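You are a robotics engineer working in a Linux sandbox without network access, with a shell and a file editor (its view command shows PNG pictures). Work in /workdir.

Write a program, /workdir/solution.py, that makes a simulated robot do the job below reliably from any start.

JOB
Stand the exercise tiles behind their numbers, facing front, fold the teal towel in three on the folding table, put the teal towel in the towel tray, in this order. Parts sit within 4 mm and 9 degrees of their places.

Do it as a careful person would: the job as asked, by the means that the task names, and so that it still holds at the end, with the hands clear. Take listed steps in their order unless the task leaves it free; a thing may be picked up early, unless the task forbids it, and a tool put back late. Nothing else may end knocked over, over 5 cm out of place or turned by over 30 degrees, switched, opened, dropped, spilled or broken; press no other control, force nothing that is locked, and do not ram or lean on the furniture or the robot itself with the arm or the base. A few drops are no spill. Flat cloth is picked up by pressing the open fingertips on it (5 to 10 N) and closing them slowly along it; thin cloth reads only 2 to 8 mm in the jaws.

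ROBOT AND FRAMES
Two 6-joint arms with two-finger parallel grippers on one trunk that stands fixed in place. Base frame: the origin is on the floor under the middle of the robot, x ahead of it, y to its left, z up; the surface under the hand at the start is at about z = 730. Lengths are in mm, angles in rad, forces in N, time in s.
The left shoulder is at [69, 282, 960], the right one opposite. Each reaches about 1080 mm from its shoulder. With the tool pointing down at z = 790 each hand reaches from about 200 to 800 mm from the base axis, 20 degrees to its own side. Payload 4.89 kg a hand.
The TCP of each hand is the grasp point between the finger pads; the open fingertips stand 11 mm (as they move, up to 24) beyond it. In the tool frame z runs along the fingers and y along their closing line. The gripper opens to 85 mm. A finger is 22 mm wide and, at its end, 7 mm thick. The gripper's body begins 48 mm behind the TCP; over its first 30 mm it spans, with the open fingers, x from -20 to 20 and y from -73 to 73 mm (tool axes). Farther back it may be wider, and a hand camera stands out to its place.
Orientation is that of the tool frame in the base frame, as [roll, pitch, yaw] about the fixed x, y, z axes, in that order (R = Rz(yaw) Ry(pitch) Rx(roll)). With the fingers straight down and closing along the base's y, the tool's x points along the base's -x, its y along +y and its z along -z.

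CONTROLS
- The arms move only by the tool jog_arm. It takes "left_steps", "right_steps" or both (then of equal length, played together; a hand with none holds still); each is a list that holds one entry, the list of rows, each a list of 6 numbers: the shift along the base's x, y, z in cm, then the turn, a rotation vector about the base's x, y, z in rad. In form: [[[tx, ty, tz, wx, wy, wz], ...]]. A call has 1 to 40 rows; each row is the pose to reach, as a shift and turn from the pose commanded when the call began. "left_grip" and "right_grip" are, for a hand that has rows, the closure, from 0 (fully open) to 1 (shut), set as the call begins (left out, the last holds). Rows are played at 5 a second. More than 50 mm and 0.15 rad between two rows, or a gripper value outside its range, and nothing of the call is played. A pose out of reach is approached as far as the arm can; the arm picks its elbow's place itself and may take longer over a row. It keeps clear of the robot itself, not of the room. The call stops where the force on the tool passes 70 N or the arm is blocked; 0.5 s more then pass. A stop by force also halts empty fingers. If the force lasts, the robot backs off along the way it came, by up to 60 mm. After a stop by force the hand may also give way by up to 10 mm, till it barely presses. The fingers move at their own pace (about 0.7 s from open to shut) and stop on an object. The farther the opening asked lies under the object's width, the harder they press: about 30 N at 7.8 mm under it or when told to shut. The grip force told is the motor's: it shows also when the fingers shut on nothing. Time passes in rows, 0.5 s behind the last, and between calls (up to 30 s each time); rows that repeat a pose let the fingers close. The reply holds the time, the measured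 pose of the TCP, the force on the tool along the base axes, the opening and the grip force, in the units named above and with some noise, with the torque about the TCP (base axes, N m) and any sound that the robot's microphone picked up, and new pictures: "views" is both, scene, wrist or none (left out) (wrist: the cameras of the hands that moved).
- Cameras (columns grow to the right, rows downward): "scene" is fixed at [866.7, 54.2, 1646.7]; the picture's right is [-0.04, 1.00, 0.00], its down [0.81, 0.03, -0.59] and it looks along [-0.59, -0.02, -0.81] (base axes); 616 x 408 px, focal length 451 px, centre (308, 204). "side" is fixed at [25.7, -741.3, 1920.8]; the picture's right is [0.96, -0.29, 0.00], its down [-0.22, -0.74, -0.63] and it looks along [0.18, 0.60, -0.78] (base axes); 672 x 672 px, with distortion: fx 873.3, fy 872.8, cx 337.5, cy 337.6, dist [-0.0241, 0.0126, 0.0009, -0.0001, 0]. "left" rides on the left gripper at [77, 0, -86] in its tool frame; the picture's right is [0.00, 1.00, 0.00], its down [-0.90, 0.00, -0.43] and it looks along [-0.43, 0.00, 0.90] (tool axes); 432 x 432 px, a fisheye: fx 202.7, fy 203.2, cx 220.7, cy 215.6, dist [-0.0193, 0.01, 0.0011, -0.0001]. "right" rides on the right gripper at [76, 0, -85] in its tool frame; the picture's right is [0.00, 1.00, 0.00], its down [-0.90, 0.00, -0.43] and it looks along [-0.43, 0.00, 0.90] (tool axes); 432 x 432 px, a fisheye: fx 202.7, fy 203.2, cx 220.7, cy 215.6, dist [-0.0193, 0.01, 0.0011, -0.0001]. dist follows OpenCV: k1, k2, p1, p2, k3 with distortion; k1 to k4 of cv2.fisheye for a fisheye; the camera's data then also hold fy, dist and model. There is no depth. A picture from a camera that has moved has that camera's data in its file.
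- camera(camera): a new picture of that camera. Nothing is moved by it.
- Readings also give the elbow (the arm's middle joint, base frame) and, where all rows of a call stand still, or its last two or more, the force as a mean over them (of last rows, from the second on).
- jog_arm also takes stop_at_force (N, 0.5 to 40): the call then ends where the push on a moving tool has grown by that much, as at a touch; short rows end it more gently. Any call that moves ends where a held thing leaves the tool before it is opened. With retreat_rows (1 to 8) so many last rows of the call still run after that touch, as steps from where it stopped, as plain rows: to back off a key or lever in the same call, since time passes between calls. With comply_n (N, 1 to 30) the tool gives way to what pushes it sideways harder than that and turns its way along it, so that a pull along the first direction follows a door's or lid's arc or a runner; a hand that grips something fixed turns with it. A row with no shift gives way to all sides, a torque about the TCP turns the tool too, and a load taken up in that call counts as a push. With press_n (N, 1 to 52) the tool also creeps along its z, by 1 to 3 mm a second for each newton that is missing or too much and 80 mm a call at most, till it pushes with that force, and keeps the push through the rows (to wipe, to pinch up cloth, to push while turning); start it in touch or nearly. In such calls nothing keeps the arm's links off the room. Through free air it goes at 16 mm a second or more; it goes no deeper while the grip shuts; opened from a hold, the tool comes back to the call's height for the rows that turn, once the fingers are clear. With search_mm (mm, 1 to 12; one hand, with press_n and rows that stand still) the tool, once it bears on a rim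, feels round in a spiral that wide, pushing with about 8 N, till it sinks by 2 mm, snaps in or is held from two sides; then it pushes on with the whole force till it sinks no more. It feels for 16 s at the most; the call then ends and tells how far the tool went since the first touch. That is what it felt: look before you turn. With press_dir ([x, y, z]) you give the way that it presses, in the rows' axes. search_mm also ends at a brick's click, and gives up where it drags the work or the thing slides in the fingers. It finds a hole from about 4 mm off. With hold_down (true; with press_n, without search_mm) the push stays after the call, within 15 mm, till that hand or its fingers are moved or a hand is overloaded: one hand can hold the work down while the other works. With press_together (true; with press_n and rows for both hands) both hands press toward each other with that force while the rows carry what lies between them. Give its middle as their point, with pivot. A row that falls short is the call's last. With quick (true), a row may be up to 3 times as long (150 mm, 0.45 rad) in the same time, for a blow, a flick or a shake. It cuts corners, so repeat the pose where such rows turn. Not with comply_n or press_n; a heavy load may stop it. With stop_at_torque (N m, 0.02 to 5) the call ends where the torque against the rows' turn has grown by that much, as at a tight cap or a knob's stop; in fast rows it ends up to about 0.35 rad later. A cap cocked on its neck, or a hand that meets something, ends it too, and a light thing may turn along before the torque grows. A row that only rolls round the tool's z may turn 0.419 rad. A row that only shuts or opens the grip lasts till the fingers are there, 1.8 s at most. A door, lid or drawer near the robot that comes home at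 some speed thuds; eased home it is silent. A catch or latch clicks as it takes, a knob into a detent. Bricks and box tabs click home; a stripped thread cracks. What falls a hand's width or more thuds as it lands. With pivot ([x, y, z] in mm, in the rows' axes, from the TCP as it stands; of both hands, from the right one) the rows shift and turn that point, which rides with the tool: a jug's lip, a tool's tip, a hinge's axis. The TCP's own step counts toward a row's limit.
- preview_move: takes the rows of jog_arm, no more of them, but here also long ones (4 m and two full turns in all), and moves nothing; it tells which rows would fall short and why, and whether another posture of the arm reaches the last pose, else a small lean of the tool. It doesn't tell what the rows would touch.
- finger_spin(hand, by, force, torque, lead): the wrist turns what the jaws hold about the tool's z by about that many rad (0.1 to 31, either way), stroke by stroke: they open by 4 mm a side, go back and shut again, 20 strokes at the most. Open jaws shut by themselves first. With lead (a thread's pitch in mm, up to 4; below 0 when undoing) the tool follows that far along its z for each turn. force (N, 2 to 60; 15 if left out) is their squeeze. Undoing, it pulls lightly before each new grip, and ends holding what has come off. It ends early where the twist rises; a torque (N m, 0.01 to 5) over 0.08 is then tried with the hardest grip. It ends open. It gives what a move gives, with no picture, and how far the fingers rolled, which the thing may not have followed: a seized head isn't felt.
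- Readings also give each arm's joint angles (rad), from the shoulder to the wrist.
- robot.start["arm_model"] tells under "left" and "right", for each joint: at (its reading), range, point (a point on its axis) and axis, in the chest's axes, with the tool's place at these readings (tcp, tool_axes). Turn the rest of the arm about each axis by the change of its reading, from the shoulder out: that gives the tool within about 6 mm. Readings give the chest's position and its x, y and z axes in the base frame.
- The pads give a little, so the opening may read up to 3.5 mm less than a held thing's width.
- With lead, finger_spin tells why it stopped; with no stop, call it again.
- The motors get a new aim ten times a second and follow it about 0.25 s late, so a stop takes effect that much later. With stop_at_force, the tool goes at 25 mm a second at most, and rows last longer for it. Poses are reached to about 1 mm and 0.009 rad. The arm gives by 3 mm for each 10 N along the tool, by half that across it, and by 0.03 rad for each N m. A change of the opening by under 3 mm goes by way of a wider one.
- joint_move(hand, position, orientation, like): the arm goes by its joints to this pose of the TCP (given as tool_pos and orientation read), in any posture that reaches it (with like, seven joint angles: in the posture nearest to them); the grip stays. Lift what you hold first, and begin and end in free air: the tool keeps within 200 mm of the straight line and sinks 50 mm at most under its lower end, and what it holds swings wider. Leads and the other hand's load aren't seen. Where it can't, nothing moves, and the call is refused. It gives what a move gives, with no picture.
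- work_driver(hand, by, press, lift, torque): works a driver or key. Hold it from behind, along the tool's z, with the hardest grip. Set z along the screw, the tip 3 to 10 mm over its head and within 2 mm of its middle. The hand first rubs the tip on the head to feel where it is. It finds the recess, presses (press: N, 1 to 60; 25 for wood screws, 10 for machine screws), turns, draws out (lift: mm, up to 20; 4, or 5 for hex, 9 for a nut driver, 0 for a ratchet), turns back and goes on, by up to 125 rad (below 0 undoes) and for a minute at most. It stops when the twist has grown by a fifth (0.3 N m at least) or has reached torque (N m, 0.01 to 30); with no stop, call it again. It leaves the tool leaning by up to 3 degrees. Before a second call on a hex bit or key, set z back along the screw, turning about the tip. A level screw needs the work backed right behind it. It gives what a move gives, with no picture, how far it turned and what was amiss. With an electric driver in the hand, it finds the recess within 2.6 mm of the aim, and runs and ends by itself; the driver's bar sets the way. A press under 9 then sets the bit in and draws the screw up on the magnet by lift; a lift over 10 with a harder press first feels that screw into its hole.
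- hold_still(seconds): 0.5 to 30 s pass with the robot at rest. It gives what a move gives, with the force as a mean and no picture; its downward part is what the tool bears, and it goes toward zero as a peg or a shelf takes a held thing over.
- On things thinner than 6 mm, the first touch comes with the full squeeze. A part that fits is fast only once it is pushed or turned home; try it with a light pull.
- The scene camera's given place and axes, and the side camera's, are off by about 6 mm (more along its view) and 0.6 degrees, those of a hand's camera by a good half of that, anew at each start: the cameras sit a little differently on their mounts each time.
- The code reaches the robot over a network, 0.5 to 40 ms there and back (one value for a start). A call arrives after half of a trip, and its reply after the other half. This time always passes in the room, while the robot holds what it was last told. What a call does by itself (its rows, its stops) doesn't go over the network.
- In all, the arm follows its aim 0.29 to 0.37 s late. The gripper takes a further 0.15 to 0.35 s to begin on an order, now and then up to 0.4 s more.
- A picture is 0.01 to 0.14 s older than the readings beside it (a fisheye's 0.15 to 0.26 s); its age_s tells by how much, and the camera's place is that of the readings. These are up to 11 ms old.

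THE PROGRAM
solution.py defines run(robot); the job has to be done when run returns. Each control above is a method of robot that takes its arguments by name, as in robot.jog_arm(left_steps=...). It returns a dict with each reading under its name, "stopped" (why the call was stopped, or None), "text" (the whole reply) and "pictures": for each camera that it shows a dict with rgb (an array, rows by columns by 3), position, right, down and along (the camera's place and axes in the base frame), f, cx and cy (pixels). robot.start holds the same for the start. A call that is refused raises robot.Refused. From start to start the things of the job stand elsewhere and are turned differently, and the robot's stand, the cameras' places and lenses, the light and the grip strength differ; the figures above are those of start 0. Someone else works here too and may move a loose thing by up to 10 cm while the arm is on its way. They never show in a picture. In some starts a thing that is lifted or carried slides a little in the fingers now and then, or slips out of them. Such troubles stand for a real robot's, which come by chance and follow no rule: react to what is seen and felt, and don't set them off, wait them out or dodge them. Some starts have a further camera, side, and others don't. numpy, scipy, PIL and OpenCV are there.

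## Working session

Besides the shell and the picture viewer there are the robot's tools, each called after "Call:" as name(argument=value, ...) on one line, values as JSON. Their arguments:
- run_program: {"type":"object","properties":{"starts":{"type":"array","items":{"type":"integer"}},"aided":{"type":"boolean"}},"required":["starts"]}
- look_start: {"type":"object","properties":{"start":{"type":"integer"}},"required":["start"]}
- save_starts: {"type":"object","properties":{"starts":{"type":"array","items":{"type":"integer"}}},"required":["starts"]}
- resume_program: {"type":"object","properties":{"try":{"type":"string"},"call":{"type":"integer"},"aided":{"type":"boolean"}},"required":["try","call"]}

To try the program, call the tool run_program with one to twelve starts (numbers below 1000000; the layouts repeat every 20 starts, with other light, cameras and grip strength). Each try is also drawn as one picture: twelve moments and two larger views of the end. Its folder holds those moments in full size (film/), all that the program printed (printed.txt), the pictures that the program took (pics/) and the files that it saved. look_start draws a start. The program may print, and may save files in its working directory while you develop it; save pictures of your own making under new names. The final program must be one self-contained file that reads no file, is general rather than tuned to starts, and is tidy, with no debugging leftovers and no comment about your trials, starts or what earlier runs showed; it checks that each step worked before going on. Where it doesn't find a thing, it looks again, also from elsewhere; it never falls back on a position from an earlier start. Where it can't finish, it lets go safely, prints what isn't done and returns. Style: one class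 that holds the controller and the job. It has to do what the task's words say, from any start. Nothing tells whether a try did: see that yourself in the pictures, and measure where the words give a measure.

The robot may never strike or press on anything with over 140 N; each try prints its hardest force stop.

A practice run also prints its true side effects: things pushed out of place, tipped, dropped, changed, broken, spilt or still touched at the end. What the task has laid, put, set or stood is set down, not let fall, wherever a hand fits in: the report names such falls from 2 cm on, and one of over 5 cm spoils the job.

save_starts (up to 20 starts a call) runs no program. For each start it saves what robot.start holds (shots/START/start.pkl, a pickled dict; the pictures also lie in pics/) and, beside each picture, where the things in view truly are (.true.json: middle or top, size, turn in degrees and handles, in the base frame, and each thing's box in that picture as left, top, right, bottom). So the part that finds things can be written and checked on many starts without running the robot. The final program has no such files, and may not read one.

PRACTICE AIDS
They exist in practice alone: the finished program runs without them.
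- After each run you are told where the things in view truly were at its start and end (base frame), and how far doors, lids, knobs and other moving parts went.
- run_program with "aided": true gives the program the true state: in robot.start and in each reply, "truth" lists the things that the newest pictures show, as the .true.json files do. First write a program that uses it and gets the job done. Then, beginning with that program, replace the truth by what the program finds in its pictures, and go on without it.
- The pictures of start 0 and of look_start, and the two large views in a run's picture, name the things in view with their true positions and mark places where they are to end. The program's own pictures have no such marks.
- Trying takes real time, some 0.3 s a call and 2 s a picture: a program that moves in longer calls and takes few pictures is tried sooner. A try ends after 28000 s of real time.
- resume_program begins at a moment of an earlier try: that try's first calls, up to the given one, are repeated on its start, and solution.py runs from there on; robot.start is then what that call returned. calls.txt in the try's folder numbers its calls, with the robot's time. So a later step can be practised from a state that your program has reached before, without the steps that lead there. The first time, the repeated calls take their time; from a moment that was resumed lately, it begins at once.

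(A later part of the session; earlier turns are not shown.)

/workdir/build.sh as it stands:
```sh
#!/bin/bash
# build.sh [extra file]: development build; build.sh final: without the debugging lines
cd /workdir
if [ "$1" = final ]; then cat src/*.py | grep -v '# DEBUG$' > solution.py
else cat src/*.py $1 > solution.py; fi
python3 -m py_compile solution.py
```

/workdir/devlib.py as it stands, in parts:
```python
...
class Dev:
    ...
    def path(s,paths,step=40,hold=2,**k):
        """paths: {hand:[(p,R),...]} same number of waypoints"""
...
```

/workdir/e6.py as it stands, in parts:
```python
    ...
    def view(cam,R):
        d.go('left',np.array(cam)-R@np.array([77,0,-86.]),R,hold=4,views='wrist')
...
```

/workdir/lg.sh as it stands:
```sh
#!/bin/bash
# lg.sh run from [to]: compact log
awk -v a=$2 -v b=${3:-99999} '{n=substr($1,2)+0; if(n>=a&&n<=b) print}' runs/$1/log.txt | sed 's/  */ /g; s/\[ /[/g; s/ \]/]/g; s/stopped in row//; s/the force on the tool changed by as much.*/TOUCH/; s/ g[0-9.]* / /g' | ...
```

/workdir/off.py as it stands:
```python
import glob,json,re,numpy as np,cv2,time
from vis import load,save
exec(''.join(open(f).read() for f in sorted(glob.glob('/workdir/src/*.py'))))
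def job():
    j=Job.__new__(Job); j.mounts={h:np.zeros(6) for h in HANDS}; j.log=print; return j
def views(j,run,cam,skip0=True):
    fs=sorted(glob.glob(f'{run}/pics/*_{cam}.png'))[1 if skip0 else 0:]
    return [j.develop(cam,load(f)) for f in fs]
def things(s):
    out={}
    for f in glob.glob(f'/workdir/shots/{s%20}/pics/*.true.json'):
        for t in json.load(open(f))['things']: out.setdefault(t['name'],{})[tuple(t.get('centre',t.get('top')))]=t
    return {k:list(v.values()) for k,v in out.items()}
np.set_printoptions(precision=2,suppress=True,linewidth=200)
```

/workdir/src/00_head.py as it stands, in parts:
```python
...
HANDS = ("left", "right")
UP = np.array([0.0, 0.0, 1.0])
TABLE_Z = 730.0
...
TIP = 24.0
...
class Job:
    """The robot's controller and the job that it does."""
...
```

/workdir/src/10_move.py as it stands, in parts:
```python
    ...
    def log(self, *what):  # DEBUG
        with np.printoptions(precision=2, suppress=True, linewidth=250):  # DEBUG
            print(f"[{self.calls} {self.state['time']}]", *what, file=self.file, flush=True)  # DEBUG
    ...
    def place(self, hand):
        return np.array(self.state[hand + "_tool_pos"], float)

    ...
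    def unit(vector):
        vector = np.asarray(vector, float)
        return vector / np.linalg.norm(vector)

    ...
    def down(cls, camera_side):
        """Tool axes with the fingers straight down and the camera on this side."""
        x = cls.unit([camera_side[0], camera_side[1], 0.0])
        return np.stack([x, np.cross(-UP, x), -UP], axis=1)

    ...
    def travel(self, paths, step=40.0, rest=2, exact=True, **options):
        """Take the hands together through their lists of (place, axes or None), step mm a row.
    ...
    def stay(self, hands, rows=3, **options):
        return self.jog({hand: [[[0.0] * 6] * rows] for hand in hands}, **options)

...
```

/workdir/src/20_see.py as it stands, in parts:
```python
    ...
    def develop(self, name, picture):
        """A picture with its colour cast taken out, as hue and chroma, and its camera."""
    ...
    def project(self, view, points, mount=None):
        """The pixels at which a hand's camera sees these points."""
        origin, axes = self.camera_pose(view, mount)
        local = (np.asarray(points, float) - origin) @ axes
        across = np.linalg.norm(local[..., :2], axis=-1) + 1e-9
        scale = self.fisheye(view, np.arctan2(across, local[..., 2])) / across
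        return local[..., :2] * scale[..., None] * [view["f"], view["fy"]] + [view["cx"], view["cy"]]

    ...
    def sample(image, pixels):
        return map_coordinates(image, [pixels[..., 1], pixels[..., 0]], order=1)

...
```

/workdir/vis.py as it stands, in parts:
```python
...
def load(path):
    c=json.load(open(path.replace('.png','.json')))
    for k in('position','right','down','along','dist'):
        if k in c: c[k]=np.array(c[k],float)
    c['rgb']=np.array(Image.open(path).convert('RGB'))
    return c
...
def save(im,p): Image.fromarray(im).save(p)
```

View /workdir/runs/016_start7/film.png

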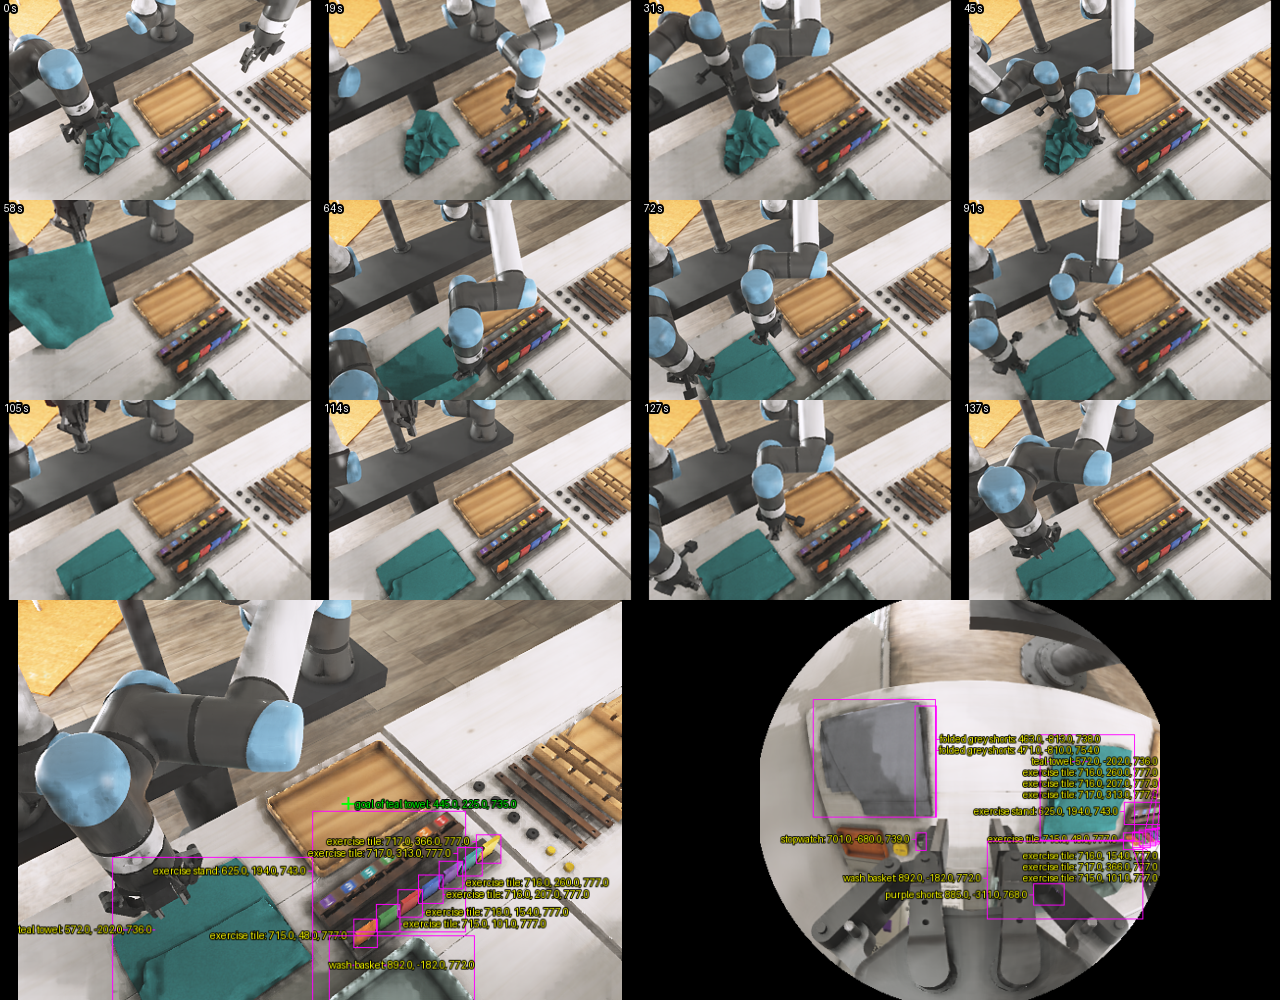

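```bash
cd /workdir && cat > xlib.py <<'EOF'

def restore(robot, blob):
    import pickle, base64
    j = Job(robot); vars(j).update(pickle.loads(base64.b64decode(blob))); j.calls = 0
    return j

def truth(j, cam="scene"):
    j.calls += 1
    for t in j.robot.camera(camera=cam).get("truth", []):
        if t["name"] == "teal towel":
            j.log("truth", np.array(t["own_corners"]).astype(int).tolist(), t["top_z"], t["lies_open"])
            return np.array(t["own_corners"], float)
EOF
cat > mk.sh <<'EOF'
#!/bin/bash
# mk.sh script run markname [nth]: dev build with a mark embedded as BLOB
cd /workdir
B=$(grep "^$3 " runs/$2/marks.txt | sed -n "${4:-1}p")
echo "$B" | cut -d' ' -f1,2
(cat xlib.py; echo "BLOB='$(echo "$B" | cut -d' ' -f3)'"; cat $1) > /tmp/x.py
./build.sh /tmp/x.py
EOF
chmod +x mk.sh
cat > x4.py <<'EOF'
def run(robot):
    j = restore(robot, BLOB)
    V=[(0,16,15,47),(0,30,15,50),(90,15,16,47),(90,12,30,50),(45,22,22,50),(0,8,12,40),(45,16,16,36),(90,10,8,40)]
    for ang,a,b,jaws in V:
        c=truth(j)[:,:2]
        tips={"left":c[1],"right":c[0]}
        short=j.unit(c[0]-c[1]); long=np.array([-short[1],short[0]])
        P={}
        for h,s in (("left",1),("right",-1)):
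            p=tips[h]+long*a+short*s*b
            u=np.r_[long*np.cos(np.radians(ang))+short*s*np.sin(np.radians(ang)),0]
            side=np.cross(UP,u); side*=np.sign(side@[-1,s*0.3,0])
            P[h]=(np.r_[p,TABLE_Z+TIP],j.down(side))
        j.log("VARIANT",ang,a,b,jaws,tips)
        j.travel({h:[(p+UP*110,R),(p+UP*16,R)] for h,(p,R) in P.items()},opening=jaws,rest=3)
        j.travel({h:[(p+UP*8,R)] for h,(p,R) in P.items()},step=4)
        press=dict(press_n=7,press_dir=[0,0,-1])
        j.stay(HANDS,8,views="wrist",**press)
        j.stay(HANDS,3,opening=jaws/2,views="wrist",**press)
        j.stay(HANDS,3,opening=0,views="wrist",**press)
        j.travel({h:[(j.place(h)+[15,0,50],None)] for h in HANDS},step=15,views="wrist")
        truth(j)
        j.travel({h:[(j.place(h)-[20,0,42],None)] for h in HANDS},step=15)
        j.stay(HANDS,4,opening=40)
        j.travel({h:[(j.place(h)+UP*110,None)] for h in HANDS},step=25)
    truth(j)
EOF
./mk.sh x4.py 016_start7 laid0
```

```text
laid0 40
```

Call:
resume_program(try="016_start7", call=44, aided=true)

```text
start 7: the program crashed; ended at 231 s after 73 calls; force stops 0; side effects: gym towel is still touched; picture: runs/017_start7/film.png
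truly, at the start (base frame, mm): exercise stand middle [625.0, 194.0, 743.0], turned -88.0 degrees; exercise tile middle [716.0, 154.0, 777.0], turned -90.0 degrees; exercise tile middle [715.0, 48.0, 777.0], turned -90.0 degrees; exercise tile middle [717.0, 366.0, 777.0], turned -90.0 degrees; exercise tile middle [715.0, 101.0, 777.0], turned -90.0 degrees; exercise tile middle [717.0, 313.0, 777.0], turned -90.0 degrees; exercise tile middle [716.0, 207.0, 777.0], turned -90.0 degrees; exercise tile middle [716.0, 260.0, 777.0], turned -90.0 degrees; teal towel middle [451.0, -151.0, 750.0], its own corners [[449.0, -177.0, 733.0], [518.0, -253.0, 737.0], [536.0, -31.0, 743.0], [272.0, -91.0, 733.0]], 33% lying open; folding table top [685.0, -295.0, 730.0], turned -90.0 degrees; towel tray top [445.0, 225.0, 735.0], turned -90.0 degrees; thumb nut middle [629.0, 505.0, 737.0], turned -90.0 degrees; thumb nut middle [683.0, 505.0, 737.0], turned -90.0 degrees; thumb nut middle [575.0, 505.0, 737.0], turned -90.0 degrees; thumb nut middle [737.0, 505.0, 737.0], turned -90.0 degrees; keeper strip middle [700.0, 564.0, 746.0], turned -90.0 degrees
truly, at the end (base frame, mm): exercise stand middle [625.0, 194.0, 743.0], turned -88.0 degrees; exercise tile middle [716.0, 154.0, 777.0], turned -90.0 degrees; exercise tile middle [715.0, 48.0, 777.0], turned -90.0 degrees; exercise tile middle [717.0, 366.0, 777.0], turned -90.0 degrees; exercise tile middle [715.0, 101.0, 777.0], turned -90.0 degrees; exercise tile middle [717.0, 313.0, 777.0], turned -90.0 degrees; exercise tile middle [716.0, 207.0, 777.0], turned -90.0 degrees; exercise tile middle [716.0, 260.0, 777.0], turned -90.0 degrees; teal towel middle [479.0, -206.0, 736.0], its own corners [[335.0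, -354.0, 733.0], [337.0, -84.0, 735.0], [432.0, -70.0, 739.0], [457.0, -342.0, 739.0]], 60% lying open; folding table top [685.0, -295.0, 730.0], turned -90.0 degrees; towel tray top [445.0, 225.0, 735.0], turned -90.0 degrees; towel tray middle [445.0, 225.0, 745.0], turned -90.0 degrees
Traceback (most recent call last):
  File "solution.py", line 870, in run
    j.travel({h:[(j.place(h)+[15,0,50],None)] for h in HANDS},step=15,views="wrist")
    ~~~~~~~~^^^^^^^^^^^^^^^^^^^^^^^^^^^^^^^^^^^^^^^^^^^^^^^^^^^^^^^^^^^^^^^^^^^^^^^^
  File "solution.py", line 167, in travel
    raise (self.Slipped if self.lost(stopped) else self.Failed)(stopped)
<run_path>.Job.Slipped: stopped in row 3 (right hand): the held thing left the tool; the commanded pose is now the measured one
```

```bash
cd /workdir && ./lg.sh 017_start7 0 80 170 | grep -v "w[0-9][0-9]\.[0-9] r .*w[0-9][0-9]" ; ls runs/017_start7/pics | grep png | tr '\n' ' '
```

```text
[1 81.6] truth [[430, -354, 734], [406, -60, 737], [530, -64, 739], [556, -334, 738]] 763.0 0.61
[1 81.6] VARIANT 0 16 15 47 {'left': array([406., -60.]), 'right': array([430., -354.])}
[6 94.3] jog l [424.4 -75.4 756.9] F[0.19 0.01 6.62] w4.5 r [444.7 -338.4 756.7] F[-0.02 -0.05 7.58] w4.3 
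[7 96.2] jog l [437.6 -75.7 803.2] F[-0.37 0.02 0.3] w4.0 r [460.2 -339.1 804.8] F[-0.07 -0.09 0.11] w4.3 
[8 96.2] truth [[460, -354, 784], [436, -61, 783], [513, -66, 739], [538, -335, 739]] 796.0 0.54
[9 98.0] jog l [418.1 -75.3 762.3] F[0.28 -0.12 -0.04] w4.0 r [439.6 -337.9 761.7] F[0.3 0.03 -0.36] w4.3 
[12 102.0] truth [[411, -354, 733], [390, -64, 734], [511, -66, 739], [536, -335, 739]] 759.0 0.61
[12 102.0] VARIANT 0 30 15 50 {'left': array([390., -64.]), 'right': array([411., -354.])}
[17 116.1] jog l [422.2 -76.8 757.4] F[1.19 -0.16 6.69] w4.5 r [440. -337. 757.4] F[1.78 0.93 7.28] w6.9 
[18 117.9] jog l [435.7 -76.2 804.3] F[0.17 0.15 -0.08] w4.1 r [453.7 -335.9 804.4] F[0.1 0. 0.18] w6.0 
[19 117.9] truth [[448, -351, 764], [425, -62, 764], [496, -67, 740], [519, -335, 739]] 794.0 0.52
[20 119.8] jog l [415.8 -76.4 762.6] F[0.12 0.06 0.39] w4.1 r [432.5 -336.9 764.5] F[0.53 0.19 1.82] w6.0 
[23 123.8] truth [[394, -355, 733], [372, -66, 734], [492, -67, 739], [513, -336, 739]] 759.0 0.6
[23 123.8] VARIANT 90 15 16 47 {'left': array([372., -66.]), 'right': array([394., -355.])}
[28 139.9] jog l [388.2 -82.9 757.1] F[0.66 -5.17 7.31] w6.1 r [407.7 -336.4 756.9] F[0.2 7.63 6.51] w6.6 
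[29 141.7] jog l [403. -80.9 804.2] F[0.15 -1.34 0.08] w2.9 r [423.4 -337.6 803.4] F[-0.26 1.62 -0.18] w6.1 
[30 141.7] truth [[405, -341, 782], [393, -82, 789], [489, -70, 744], [516, -334, 751]] 793.0 0.55
[31 143.5] jog l [383.3 -81. 762.] F[0.1 -2.14 -0.27] w2.9 r [402.1 -338.4 763.2] F[0.16 1.86 -0.2] w6.1 
[34 147.5] truth [[385, -361, 733], [365, -71, 738], [486, -70, 739], [506, -336, 739]] 759.0 0.61
[34 147.5] VARIANT 90 12 30 50 {'left': array([365., -71.]), 'right': array([385., -361.])}
[39 160.8] jog l [381. -104.5 757.3] F[0.22 -10.93 7.39] w5.1 r [396.4 -329. 757.4] F[0.19 11.89 6.71] w7.6 
[40 162.7] jog l [395.7 -103.4 806.1] F[1.21 -12.75 -0.17] w4.9 r [410.6 -328.5 805.1] F[-1.41 12.96 0.13] w7.4 
[41 162.7] truth [[397, -337, 768], [380, -97, 767], [485, -71, 744], [507, -337, 739]] 793.0 0.56
[42 164.5] jog l [376. -103.7 763.4] F[1.13 -12.67 -0.25] w4.9 r [390.3 -328.9 763.8] F[-0.52 12.19 -0.04] w7.4 
[45 169.9] truth [[380, -357, 734], [360, -71, 734], [479, -71, 739], [503, -338, 739]] 759.0 0.61
[45 169.9] VARIANT 45 22 22 50 {'left': array([360., -71.]), 'right': array([380., -357.])}
[50 182.6] jog l [383.5 -96. 757.] F[1.83 -11.99 7.02] w4.7 r [400.8 -331.8 757.2] F[0.75 10.96 6.85] w5.0 
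[51 184.4] jog l [399.1 -95.7 803.3] F[0.8 -10.89 0.25] w4.3 r [414.4 -331.1 804.5] F[-0.67 11.03 -0.04] w5.0 
[52 184.4] truth [[411, -334, 777], [395, -92, 770], [466, -70, 742], [491, -343, 741]] 796.0 0.55
[53 186.3] jog l [377. -95.6 761.9] F[0.89 -11.83 -0.23] w4.3 r [394.3 -331.4 761.7] F[-0.53 12.01 0.18] w5.0 
[56 191.6] truth [[366, -355, 734], [342, -73, 736], [458, -70, 740], [483, -343, 739]] 759.0 0.61
[56 191.6] VARIANT 0 8 12 40 {'left': array([342., -73.]), 'right': array([366., -355.])}
[61 205.1] jog l [353.3 -84.7 757.1] F[1.76 -0.51 6.47] w4.3 r [375.2 -343.2 757.1] F[1.67 1.07 6.87] w4.2 
[62 206.9] jog l [366.6 -83.7 802.9] F[0.13 -0.38 0.16] w4.3 r [388.7 -343.2 806.8] F[-0.25 0.33 0.] w3.8 
[63 206.9] truth [[389, -356, 782], [365, -72, 781], [445, -71, 740], [471, -342, 739]] 796.0 0.55
[64 208.8] jog l [346.2 -84.5 761.4] F[0.53 -0.39 0.26] w4.3 r [368.8 -342.8 764.5] F[0.05 -0.02 -0.06] w3.8 
[67 212.8] truth [[343, -361, 733], [319, -74, 736], [437, -71, 740], [465, -341, 739]] 759.0 0.61
[67 212.8] VARIANT 45 16 16 36 {'left': array([319., -74.]), 'right': array([343., -361.])}
[72 230.3] jog l [338. -91. 757.] F[1.37 -4.39 6.58] w6.7 r [358.5 -343.8 757.5] F[0.5 3.17 7.08] w0.2 
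[73 231.4] jog l [341.5 -88.7 768.3] F[-0.9 -0.9 -0.1] w4.5 r [362.6 -344.7 770.6] F[0.3 0.3 1.2] w0.0  3 (right hand): the held thing left the tool; the commanded pose i
057_left.png 058_scene.png 062_left.png 062_right.png 063_left.png 063_right.png 064_left.png 064_right.png 066_left.png 066_right.png 067_scene.png 072_scene.png 075_left.png 075_right.png 077_left.png 077_right.png 078_left.png 078_right.png 080_left.png 080_right.png 081_scene.png 085_scene.png 088_left.png 088_right.png 090_left.png 090_right.png 091_left.png 091_right.png 093_left.png 093_right.png 094_scene.png 098_scene.png 101_left.png 101_right.png 102_left.png 102_right.png 103_left.png 103_right.png 105_left.png 105_right.png 106_scene.png 110_scene.png 113_left.png 113_right.png 114_left.png 114_right.png 116_left.png 116_right.png 117_left.png 117_right.png 118_scene.png 122_scene.png 125_left.png 125_right.png 126_left.png 126_right.png 128_left.png 128_right.png 129_left.png 129_right.png 130_scene.png 134_scene.png 137_left.png 137_right.png 138_left.png 138_right.png 140_left.png 140_right.png 141_left.png 141_right.png 
```

```bash
cd /workdir && cat crop.py; P=runs/017_start7/pics; python3 crop.py pics/m.png 4 120 170 330 340 1.5 $P/06{2,3,4,6}_left.png $P/07{5,7,8}_left.png $P/080_left.png $P/12{5,6,8,9}_left.png $P/13{7,8}_right.png $P/14{0,1}_right.png
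```

```text
import sys
from PIL import Image, ImageDraw
out,cols,x0,y0,x1,y1,k=sys.argv[1],*map(int,sys.argv[2:8])
fs=sys.argv[8:]
ims=[Image.open(f).convert('RGB').crop((x0,y0,x1,y1)).resize(((x1-x0)*k,(y1-y0)*k),Image.BICUBIC) for f in fs]
w,h=ims[0].size
W=Image.new('RGB',(w*min(cols,len(ims)),h*((len(ims)+cols-1)//cols)))
for i,im in enumerate(ims):
    ImageDraw.Draw(im).text((3,3),fs[i].split('/')[-1],fill=(255,0,0)); W.paste(im,(w*(i%cols),h*(i//cols)))
W.save(out)Traceback (most recent call last):
  File "/workdir/crop.py", line 3, in <module>
    out,cols,x0,y0,x1,y1,k=sys.argv[1],*map(int,sys.argv[2:8])
                           ^^^^^^^^^^^^^^^^^^^^^^^^^^^^^^^^^^^
ValueError: invalid literal for int() with base 10: '1.5'
```

View /workdir/pics/m.png

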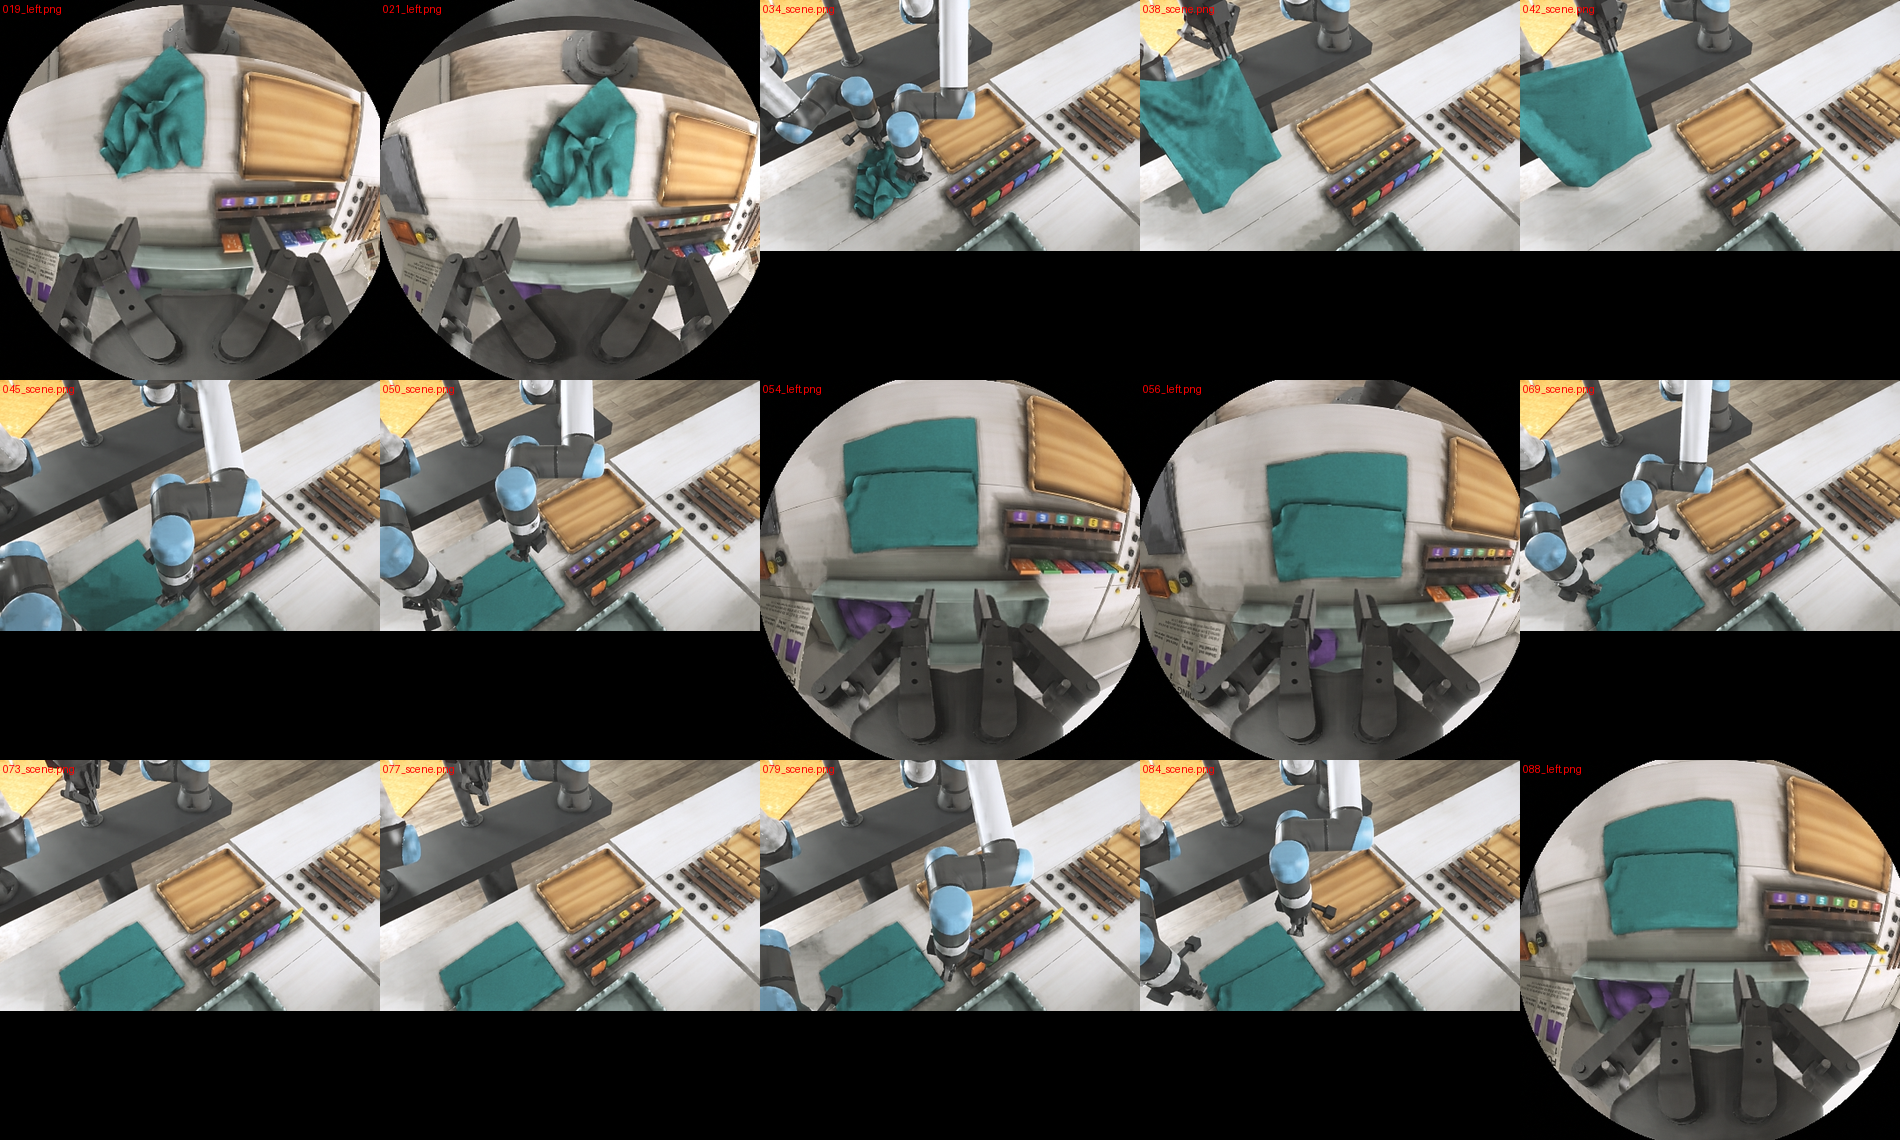

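```bash
cd /workdir && P=runs/017_start7/pics; python3 crop.py pics/m.png 4 140 200 300 320 2 $P/06{2,3,4,6}_left.png $P/07{5,7,8}_left.png $P/080_left.png $P/12{5,6,8,9}_left.png $P/13{7,8}_right.png $P/14{0,1}_right.png
```

```text
(no output)
```

View /workdir/pics/m.png

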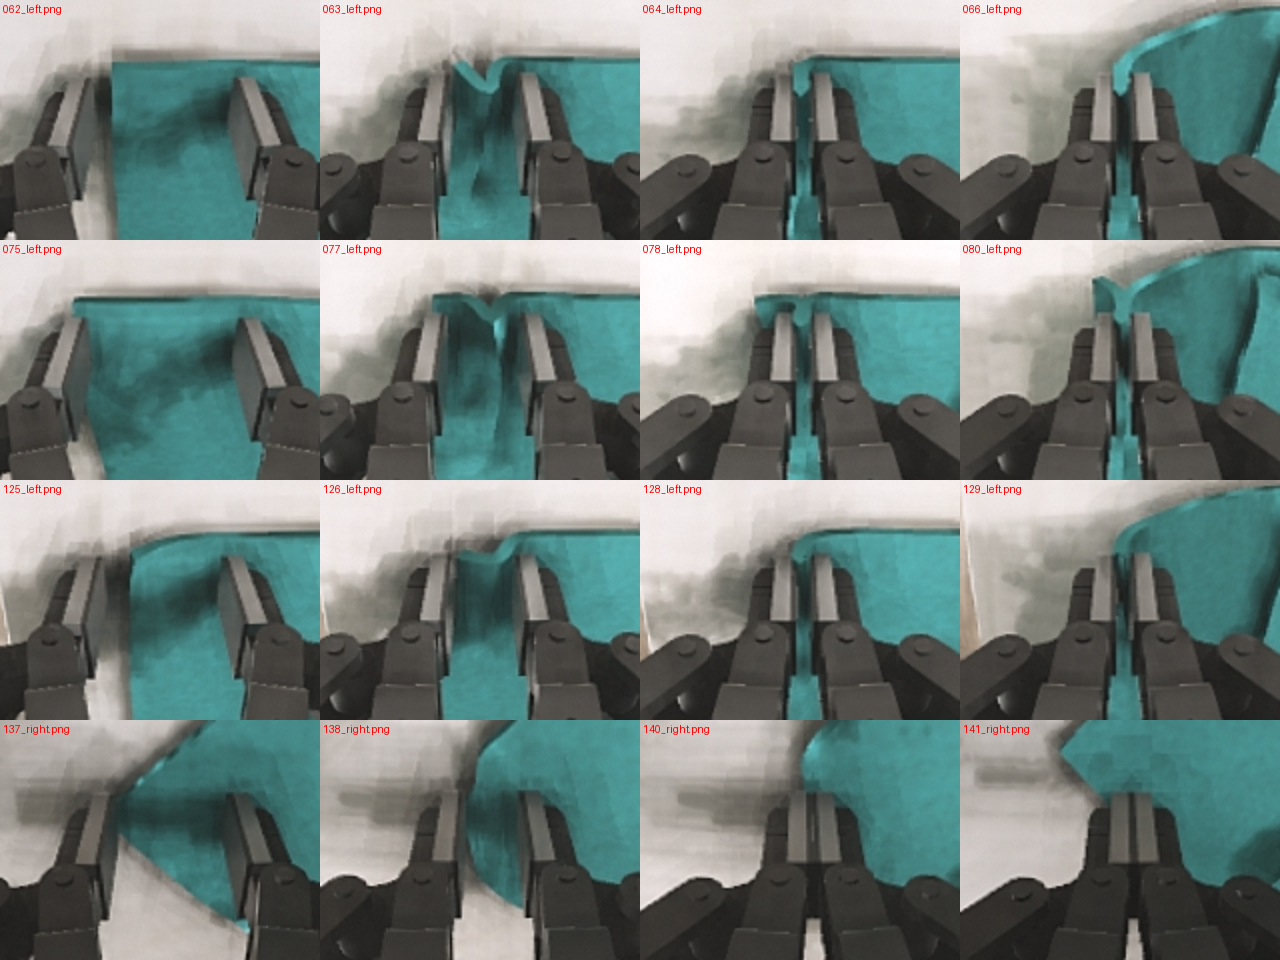

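```bash
cd /workdir && python3 -c "
import pickle,numpy as np
s=pickle.load(open('shots/0/start.pkl','rb'))
for h in ('left','right'):
    print(h,s['arm_model'][h])
"; cat runs/007_start0/printed.txt | cut -c1-420 | head -12; grep -h "joint 6\|reach" runs/016_start0/log.txt | cut -c1-400 | head -3
python3 - <<'EOF'
import sys; sys.path.insert(0,'/workdir')
from off import *
for s in range(20):
    t=things(s); st=t['exercise stand'][0]; h=t.get('tile holder',[{}])[0]
    print(s,t['towel tray'][0]['top'][:2],st['centre'][:2],st['yaw'],h.get('centre'),h.get('yaw'),[ (k,v[0].get('centre')[:2]) for k,v in t.items() if k in('wash basket','folded grey shorts','stopwatch')])
EOF
```

```text
left {'at': [-0.06423, 0.23667, 0.0, 1.56853, 1.80554, 1.57045, -0.06405], 'range': [[-2.96706, 2.96706], [-1.65806, 1.95477], [0.0, 0.0], [0.03491, 2.86234], [-1.15192, 4.76475], [-2.96706, 2.96706], [-3.05433, 3.05433]], 'point': [[60.0, 420.0, 0.0], [68.9, 282.3, 0.0], [68.9, 282.3, 0.0], [159.9, 419.4, 413.1], [540.4, 443.9, 322.0], [548.6, 317.1, 322.0], [648.4, 323.5, 222.1]], 'axis': [[0.0, 0.0, -1.0], [-0.0642, 0.9979, 0.0], [0.0, 0.0, 0.0], [-0.0642, 0.9979, 0.0], [0.0642, -0.9979, 0.0], [0.9979, 0.0642, 0.0002], [-0.0003, 0.0003, 1.0]], 'slides': [False, False, False, False, False, False, False], 'tcp': [648.4, 323.5, 80.0], 'tool_axes': [[-1.0, -0.0002, -0.0003], [-0.0002, 1.0, -0.0003], [0.0003, -0.0003, -1.0]]}
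right {'at': [0.00611, 0.06807, 0.0, 1.87221, 1.94028, 1.5708, 0.00611], 'range': [[-2.96706, 2.96706], [-1.65806, 1.95477], [0.0, 0.0], [0.03491, 2.86234], [-1.15192, 4.76475], [-2.96706, 2.96706], [-3.05433, 3.05433]], 'point': [[60.0, -420.0, 0.0], [59.2, -282.0, 0.0], [59.2, -282.0, 0.0], [88.9, -412.8, 424.0], [454.4, -410.6, 282.4], [453.6, -283.6, 282.4], [553.6, -283.0, 182.4]], 'axis': [[0.0, 0.0, 1.0], [-0.0062, 1.0, 0.0], [0.0, 0.0, 0.0], [-0.0062, 1.0, 0.0], [0.0062, -1.0, 0.0], [-1.0, -0.0062, 0.0001], [-0.0001, 0.0, -1.0]], 'slides': [False, False, False, False, False, False, False], 'tcp': [553.6, -283.0, 40.4], 'tool_axes': [[-1.0, 0.0, 0.0001], [0.0, 1.0, 0.0], [-0.0001, 0.0, -1.0]]}
1 t 3.7 | l [451.1, 200.4, 1000.5] F[0.09, 0.12, 0.0] w85.1 g0.0 | r [480.9, -350.9, 901.5] F[0.34, -0.04, -0.14] w85.2 g0.0  
[288, -392, 755] {'stopped': None, 'text': "right hand would fall short: row 1 (row 1: the arm would meet the robot's body; short by 52.0 mm and 0.0 rad; another posture of the arm reaches the last pose)", 'right hand would fall short': "row 1 (row 1: the arm would meet the robot's body; short by 52.0 mm and 0.0 rad; another posture of the arm reaches the last pose)", 'pictures': {}}
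[400, -392, 755] {'stopped': None, 'text': 'every row is in reach', 'every row is in reach': '', 'pictures': {}}
[700, -392, 755] {'stopped': None, 'text': 'left hand would fall short: row 1 (row 1: joint 3 at its end (1 is at the shoulder); short by 124.0 mm and 0.0 rad; no clear posture reaches the last pose from here)', 'left hand would fall short': 'row 1 (row 1: joint 3 at its end (1 is at the shoulder); short by 124.0 mm and 0.0 rad; no clear posture reaches the last pose from here)', 'pictures': {}}
[288, -392, 755] {'stopped': None, 'text': 'every row is in reach', 'every row is in reach': '', 'pictures': {}}
[320, -392, 755] {'stopped': None, 'text': "right hand would fall short: row 1 (row 1: the arm would meet the robot's body; short by 20.0 mm and 0.0 rad; no clear posture reaches the last pose from here; it does with the tool turned by [0.0, -0.262, 0.0] rad about the base axes)", 'right hand would fall short': "row 1 (row 1: the arm would meet the robot's body; short by 20.0 mm and 0.0 rad; no clear posture reaches 
[340, -392, 755] {'stopped': None, 'text': 'every row is in reach', 'every row is in reach': '', 'pictures': {}}
2 t 5.7 | r [319.2, -383.7, 806.9] F[-0.2, -0.5, -0.2] w85.2 g0.1  
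time: 5.7
left_tool_pos: [451.2, 200.4, 1000.5]
left_orientation: [-3.138, -0.004, -1.571]
left_force: [0.1, -0.7, -0.1]
[29 50.9]   jog l [ 338.9 -206.2 1216.1] F[ 0.5 -0.1  0.5] w2.4 g29.7 r [ 324.5 -361.4 1193.2] F[ 0.3 -0.9 -0.6] w4.0 g26.9  right hand out of reach, approached as far as the arm can: row 20 (row 20: joint 6 at its end (1 is at the shoulder); short by 23.0 mm and 0.07 rad)
0 [345.0, 175.0] [517.0, 91.0] -92.0 [603.0, 146.0, 743.0] -92.0 []
1 [345.0, 175.0] [521.0, 149.0] -94.0 [612.0, 139.0, 743.0] -89.0 []
2 [395.0, 75.0] [592.0, 14.0] -93.0 [680.0, 68.0, 743.0] -90.0 [('wash basket', [869.0, -350.0])]
3 [345.0, 175.0] [513.0, 123.0] -89.0 [626.0, 139.0, 743.0] -88.0 []
4 [345.0, 75.0] [510.0, 55.0] -88.0 [611.0, 74.0, 743.0] -91.0 []
5 [345.0, 175.0] [520.0, 167.0] -91.0 [596.0, 170.0, 743.0] -90.0 [('wash basket', [823.0, -269.0])]
6 [345.0, 175.0] [521.0, 139.0] -87.0 [617.0, 158.0, 743.0] -87.0 []
7 [445.0, 225.0] [625.0, 194.0] -88.0 None None []
8 [395.0, 175.0] [566.0, 155.0] -90.0 [663.0, 160.0, 743.0] -94.0 [('wash basket', [884.0, -285.0])]
9 [345.0, 275.0] [512.0, 173.0] -89.0 [606.0, 273.0, 743.0] -94.0 []
10 [345.0, 125.0] [528.0, -19.0] -87.0 [642.0, 112.0, 743.0] -93.0 []
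11 [345.0, 125.0] [539.0, -2.0] -98.0 [651.0, 85.0, 743.0] -94.0 []
12 [345.0, 275.0] [525.0, 190.0] -84.0 [624.0, 236.0, 743.0] -89.0 []
13 [345.0, 275.0] [516.0, 255.0] -90.0 [591.0, 228.0, 743.0] -91.0 []
14 [345.0, 275.0] [517.0, 223.0] -92.0 [612.0, 247.0, 743.0] -87.0 [('wash basket', [799.0, -117.0])]
15 [345.0, 275.0] [533.0, 212.0] -92.0 [614.0, 251.0, 743.0] -90.0 []
16 [445.0, 175.0] [628.0, 86.0] -85.0 [720.0, 138.0, 743.0] -91.0 []
17 [395.0, 75.0] [574.0, 25.0] -89.0 [653.0, 34.0, 743.0] -91.0 []
18 [345.0, 275.0] [527.0, 274.0] -93.0 [616.0, 255.0, 743.0] -90.0 []
19 [345.0, 275.0] [514.0, 265.0] -91.0 [611.0, 226.0, 743.0] -85.0 []
```

```bash
cd /workdir && grep -n "tray\|stand\|bed" runs/016_start{0,2,7}/log.txt | cut -c1-220; cat > t7.py <<'EOF'
from off import *
import pickle,base64
def marks(run): return [(l.split()[0],int(l.split()[1]),pickle.loads(base64.b64decode(l.split()[2]))) for l in open(f'runs/{run}/marks.txt')]
def ortho(j,view,lo,hi,z,k=1):
    X,Y=np.meshgrid(np.arange(hi[0],lo[0],-1/k),np.arange(hi[1],lo[1],-1/k),indexing='ij')
    uv=j.project(view,np.stack([X,Y,X*0+z],-1)).astype(np.float32)
    return cv2.remap(view['rgb'],uv[...,0],uv[...,1],cv2.INTER_CUBIC)
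if __name__=='__main__':
    j=job(); j.mounts=marks('016_start7')[0][2]['mounts']; V=views(j,'runs/016_start7','left')
    im=ortho(j,V[5],(200,-100),(700,450),760)
    cv2.rectangle(im,(450-225-170,700-445-115),(450-225+170,700-445+115),(255,0,0))
    save(np.hstack([im,np.pad(V[5]['rgb'],((0,68),(0,0),(0,0)))]),'pics/m.png')
EOF
python3 t7.py
```

```text
runs/016_start0/log.txt:12:[11 18.2] stand [521.23  90.01 755.72] [-0.04 -1.   -0.  ] 0.9928571428571429 [-3.42 -1.76 -5.5   0.05  0.14 -0.26]
runs/016_start0/log.txt:15:[13 22.5] tray? [346. 173.] [1. 0.] [236. 334.] 0.9639703643560337
runs/016_start0/log.txt:16:[13 22.5] bed (array([346., 173.]), array([1., 0.])) [ 316.   -298.86]
runs/016_start2/log.txt:12:[11 17.5] stand [595.9   13.76 755.83] [-0.06 -1.   -0.  ] 0.9910714285714286 [-0.39  2.69 -4.07 -0.2   0.22 -0.51]
runs/016_start2/log.txt:15:[13 21.9] tray? [393.  77.] [1. 0.] [226. 334.] 0.9706957765884161
runs/016_start2/log.txt:16:[13 21.9] bed (array([393.,  77.]), array([1., 0.])) [ 363.   -374.99]
runs/016_start7/log.txt:12:[11 18.6] stand [628.57 194.01 755.93] [ 0.05 -1.   -0.  ] 0.9857142857142858 [ -1.43  -0.63 -12.18  -0.16   0.55  -0.22]
runs/016_start7/log.txt:15:[13 23.1] tray? [429.77 224.1 ] [ 1.   -0.01] [226.84 337.47] 0.9315630228947298
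runs/016_start7/log.txt:16:[13 23.1] bed (array([429.77, 224.1 ]), array([ 1.  , -0.01])) [ 380.   -194.82]
```

View /workdir/pics/m.png

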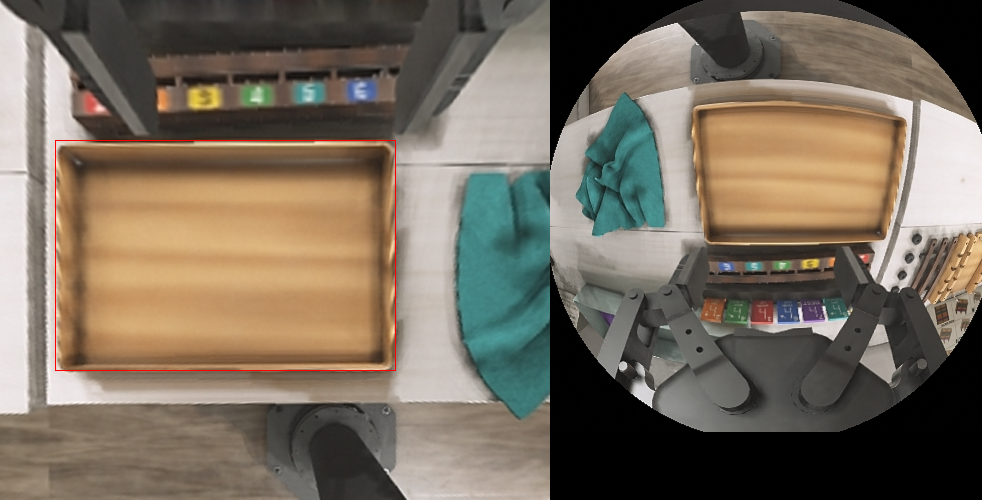

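```bash
cd /workdir && cat > t8.py <<'EOF'
from t7 import *
import sys
for run in sorted(glob.glob('runs/015_*')+glob.glob('runs/012_*')):
    s=int(run.split('start')[1]); j=job()
    m=re.search(r'stand \[.*?\] \[.*?\] \S+ \[(.*?)\]',open(run+'/log.txt').read())
    j.mounts['left']=np.array(m.group(1).split(),float)/[1,1,1,57,57,57]
    f=sorted(glob.glob(f'{run}/pics/*_left.png'))[1]; v=j.develop('left',load(f))
    t=things(s)['towel tray'][0]['top']
    def at(im,p,z): return j.sample(im,j.project(v,np.c_[p,np.full(len(p),z)]))
    g=np.array([(x,y) for x in range(-80,81,10) for y in range(-140,141,10)])+t[:2]
    sh=np.array([(x,y) for x in range(-130,-120,3) for y in range(-140,141,10)])+t[:2]
    E=t[0]-145
    fl=np.array([(x,y) for x in range(-40,-5,3) for y in range(-300,341,10)])+[E,0]
    tb=np.array([(x,y) for x in range(5,20,3) for y in range(-600,-300,10)])+[E,0]
    q=lambda a:np.percentile(a,[5,50,95]).round(2)
    print(s,'tray h',q(at(v['hue'],g,735)).round(),'s',q(at(v['saturation'],g,735)),'c',q(at(v['chroma'],g,735)),'shadow s',q(at(v['saturation'],sh,760))[2],'c',q(at(v['chroma'],sh,760))[2],'floor s',q(at(v['saturation'],fl,730))[1:],'v',q(at(v['value'],fl,730))[1:],'table v',q(at(v['value'],tb,730))[1])
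EOF
python3 t8.py
```

```text
0 tray h [30. 33. 35.] s [0.41 0.44 0.49] c [0.3  0.33 0.37] shadow s 0.11 c 0.05 floor s [0.02 0.71] v [0.   0.65] table v 0.0
1 tray h [31. 33. 35.] s [0.4  0.44 0.49] c [0.32 0.35 0.38] shadow s 0.12 c 0.07 floor s [0.01 0.86] v [0.  0.6] table v 0.0
2 tray h [31. 33. 35.] s [0.36 0.41 0.45] c [0.31 0.34 0.36] shadow s 0.08 c 0.04 floor s [0.03 0.46] v [0.52 0.93] table v 0.0
3 tray h [31. 32. 34.] s [0.41 0.45 0.49] c [0.29 0.32 0.35] shadow s 0.1 c 0.05 floor s [0.01 0.76] v [0.   0.53] table v 0.0
4 tray h [31. 33. 35.] s [0.39 0.43 0.48] c [0.25 0.28 0.3 ] shadow s 0.25 c 0.06 floor s [0.   0.81] v [0.   0.42] table v 0.0
5 tray h [31. 33. 36.] s [0.4  0.45 0.49] c [0.32 0.34 0.37] shadow s 0.14 c 0.06 floor s [0.   0.87] v [0. 0.] table v 0.0
6 tray h [31. 33. 36.] s [0.4  0.45 0.49] c [0.31 0.35 0.37] shadow s 0.19 c 0.09 floor s [0.01 0.79] v [0.   0.55] table v 0.0
7 tray h [31. 33. 35.] s [0.4  0.45 0.48] c [0.29 0.3  0.31] shadow s 0.25 c 0.1 floor s [0.1  0.22] v [0.43 0.66] table v 0.0
8 tray h [31. 34. 36.] s [0.37 0.42 0.46] c [0.34 0.37 0.4 ] shadow s 0.18 c 0.11 floor s [0.08 0.51] v [0.58 1.01] table v 0.0Traceback (most recent call last):
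  File "/workdir/t8.py", line 6, in <module>
    j.mounts['left']=np.array(m.group(1).split(),float)/[1,1,1,57,57,57]
                              ^^^^^^^
AttributeError: 'NoneType' object has no attribute 'group'
```

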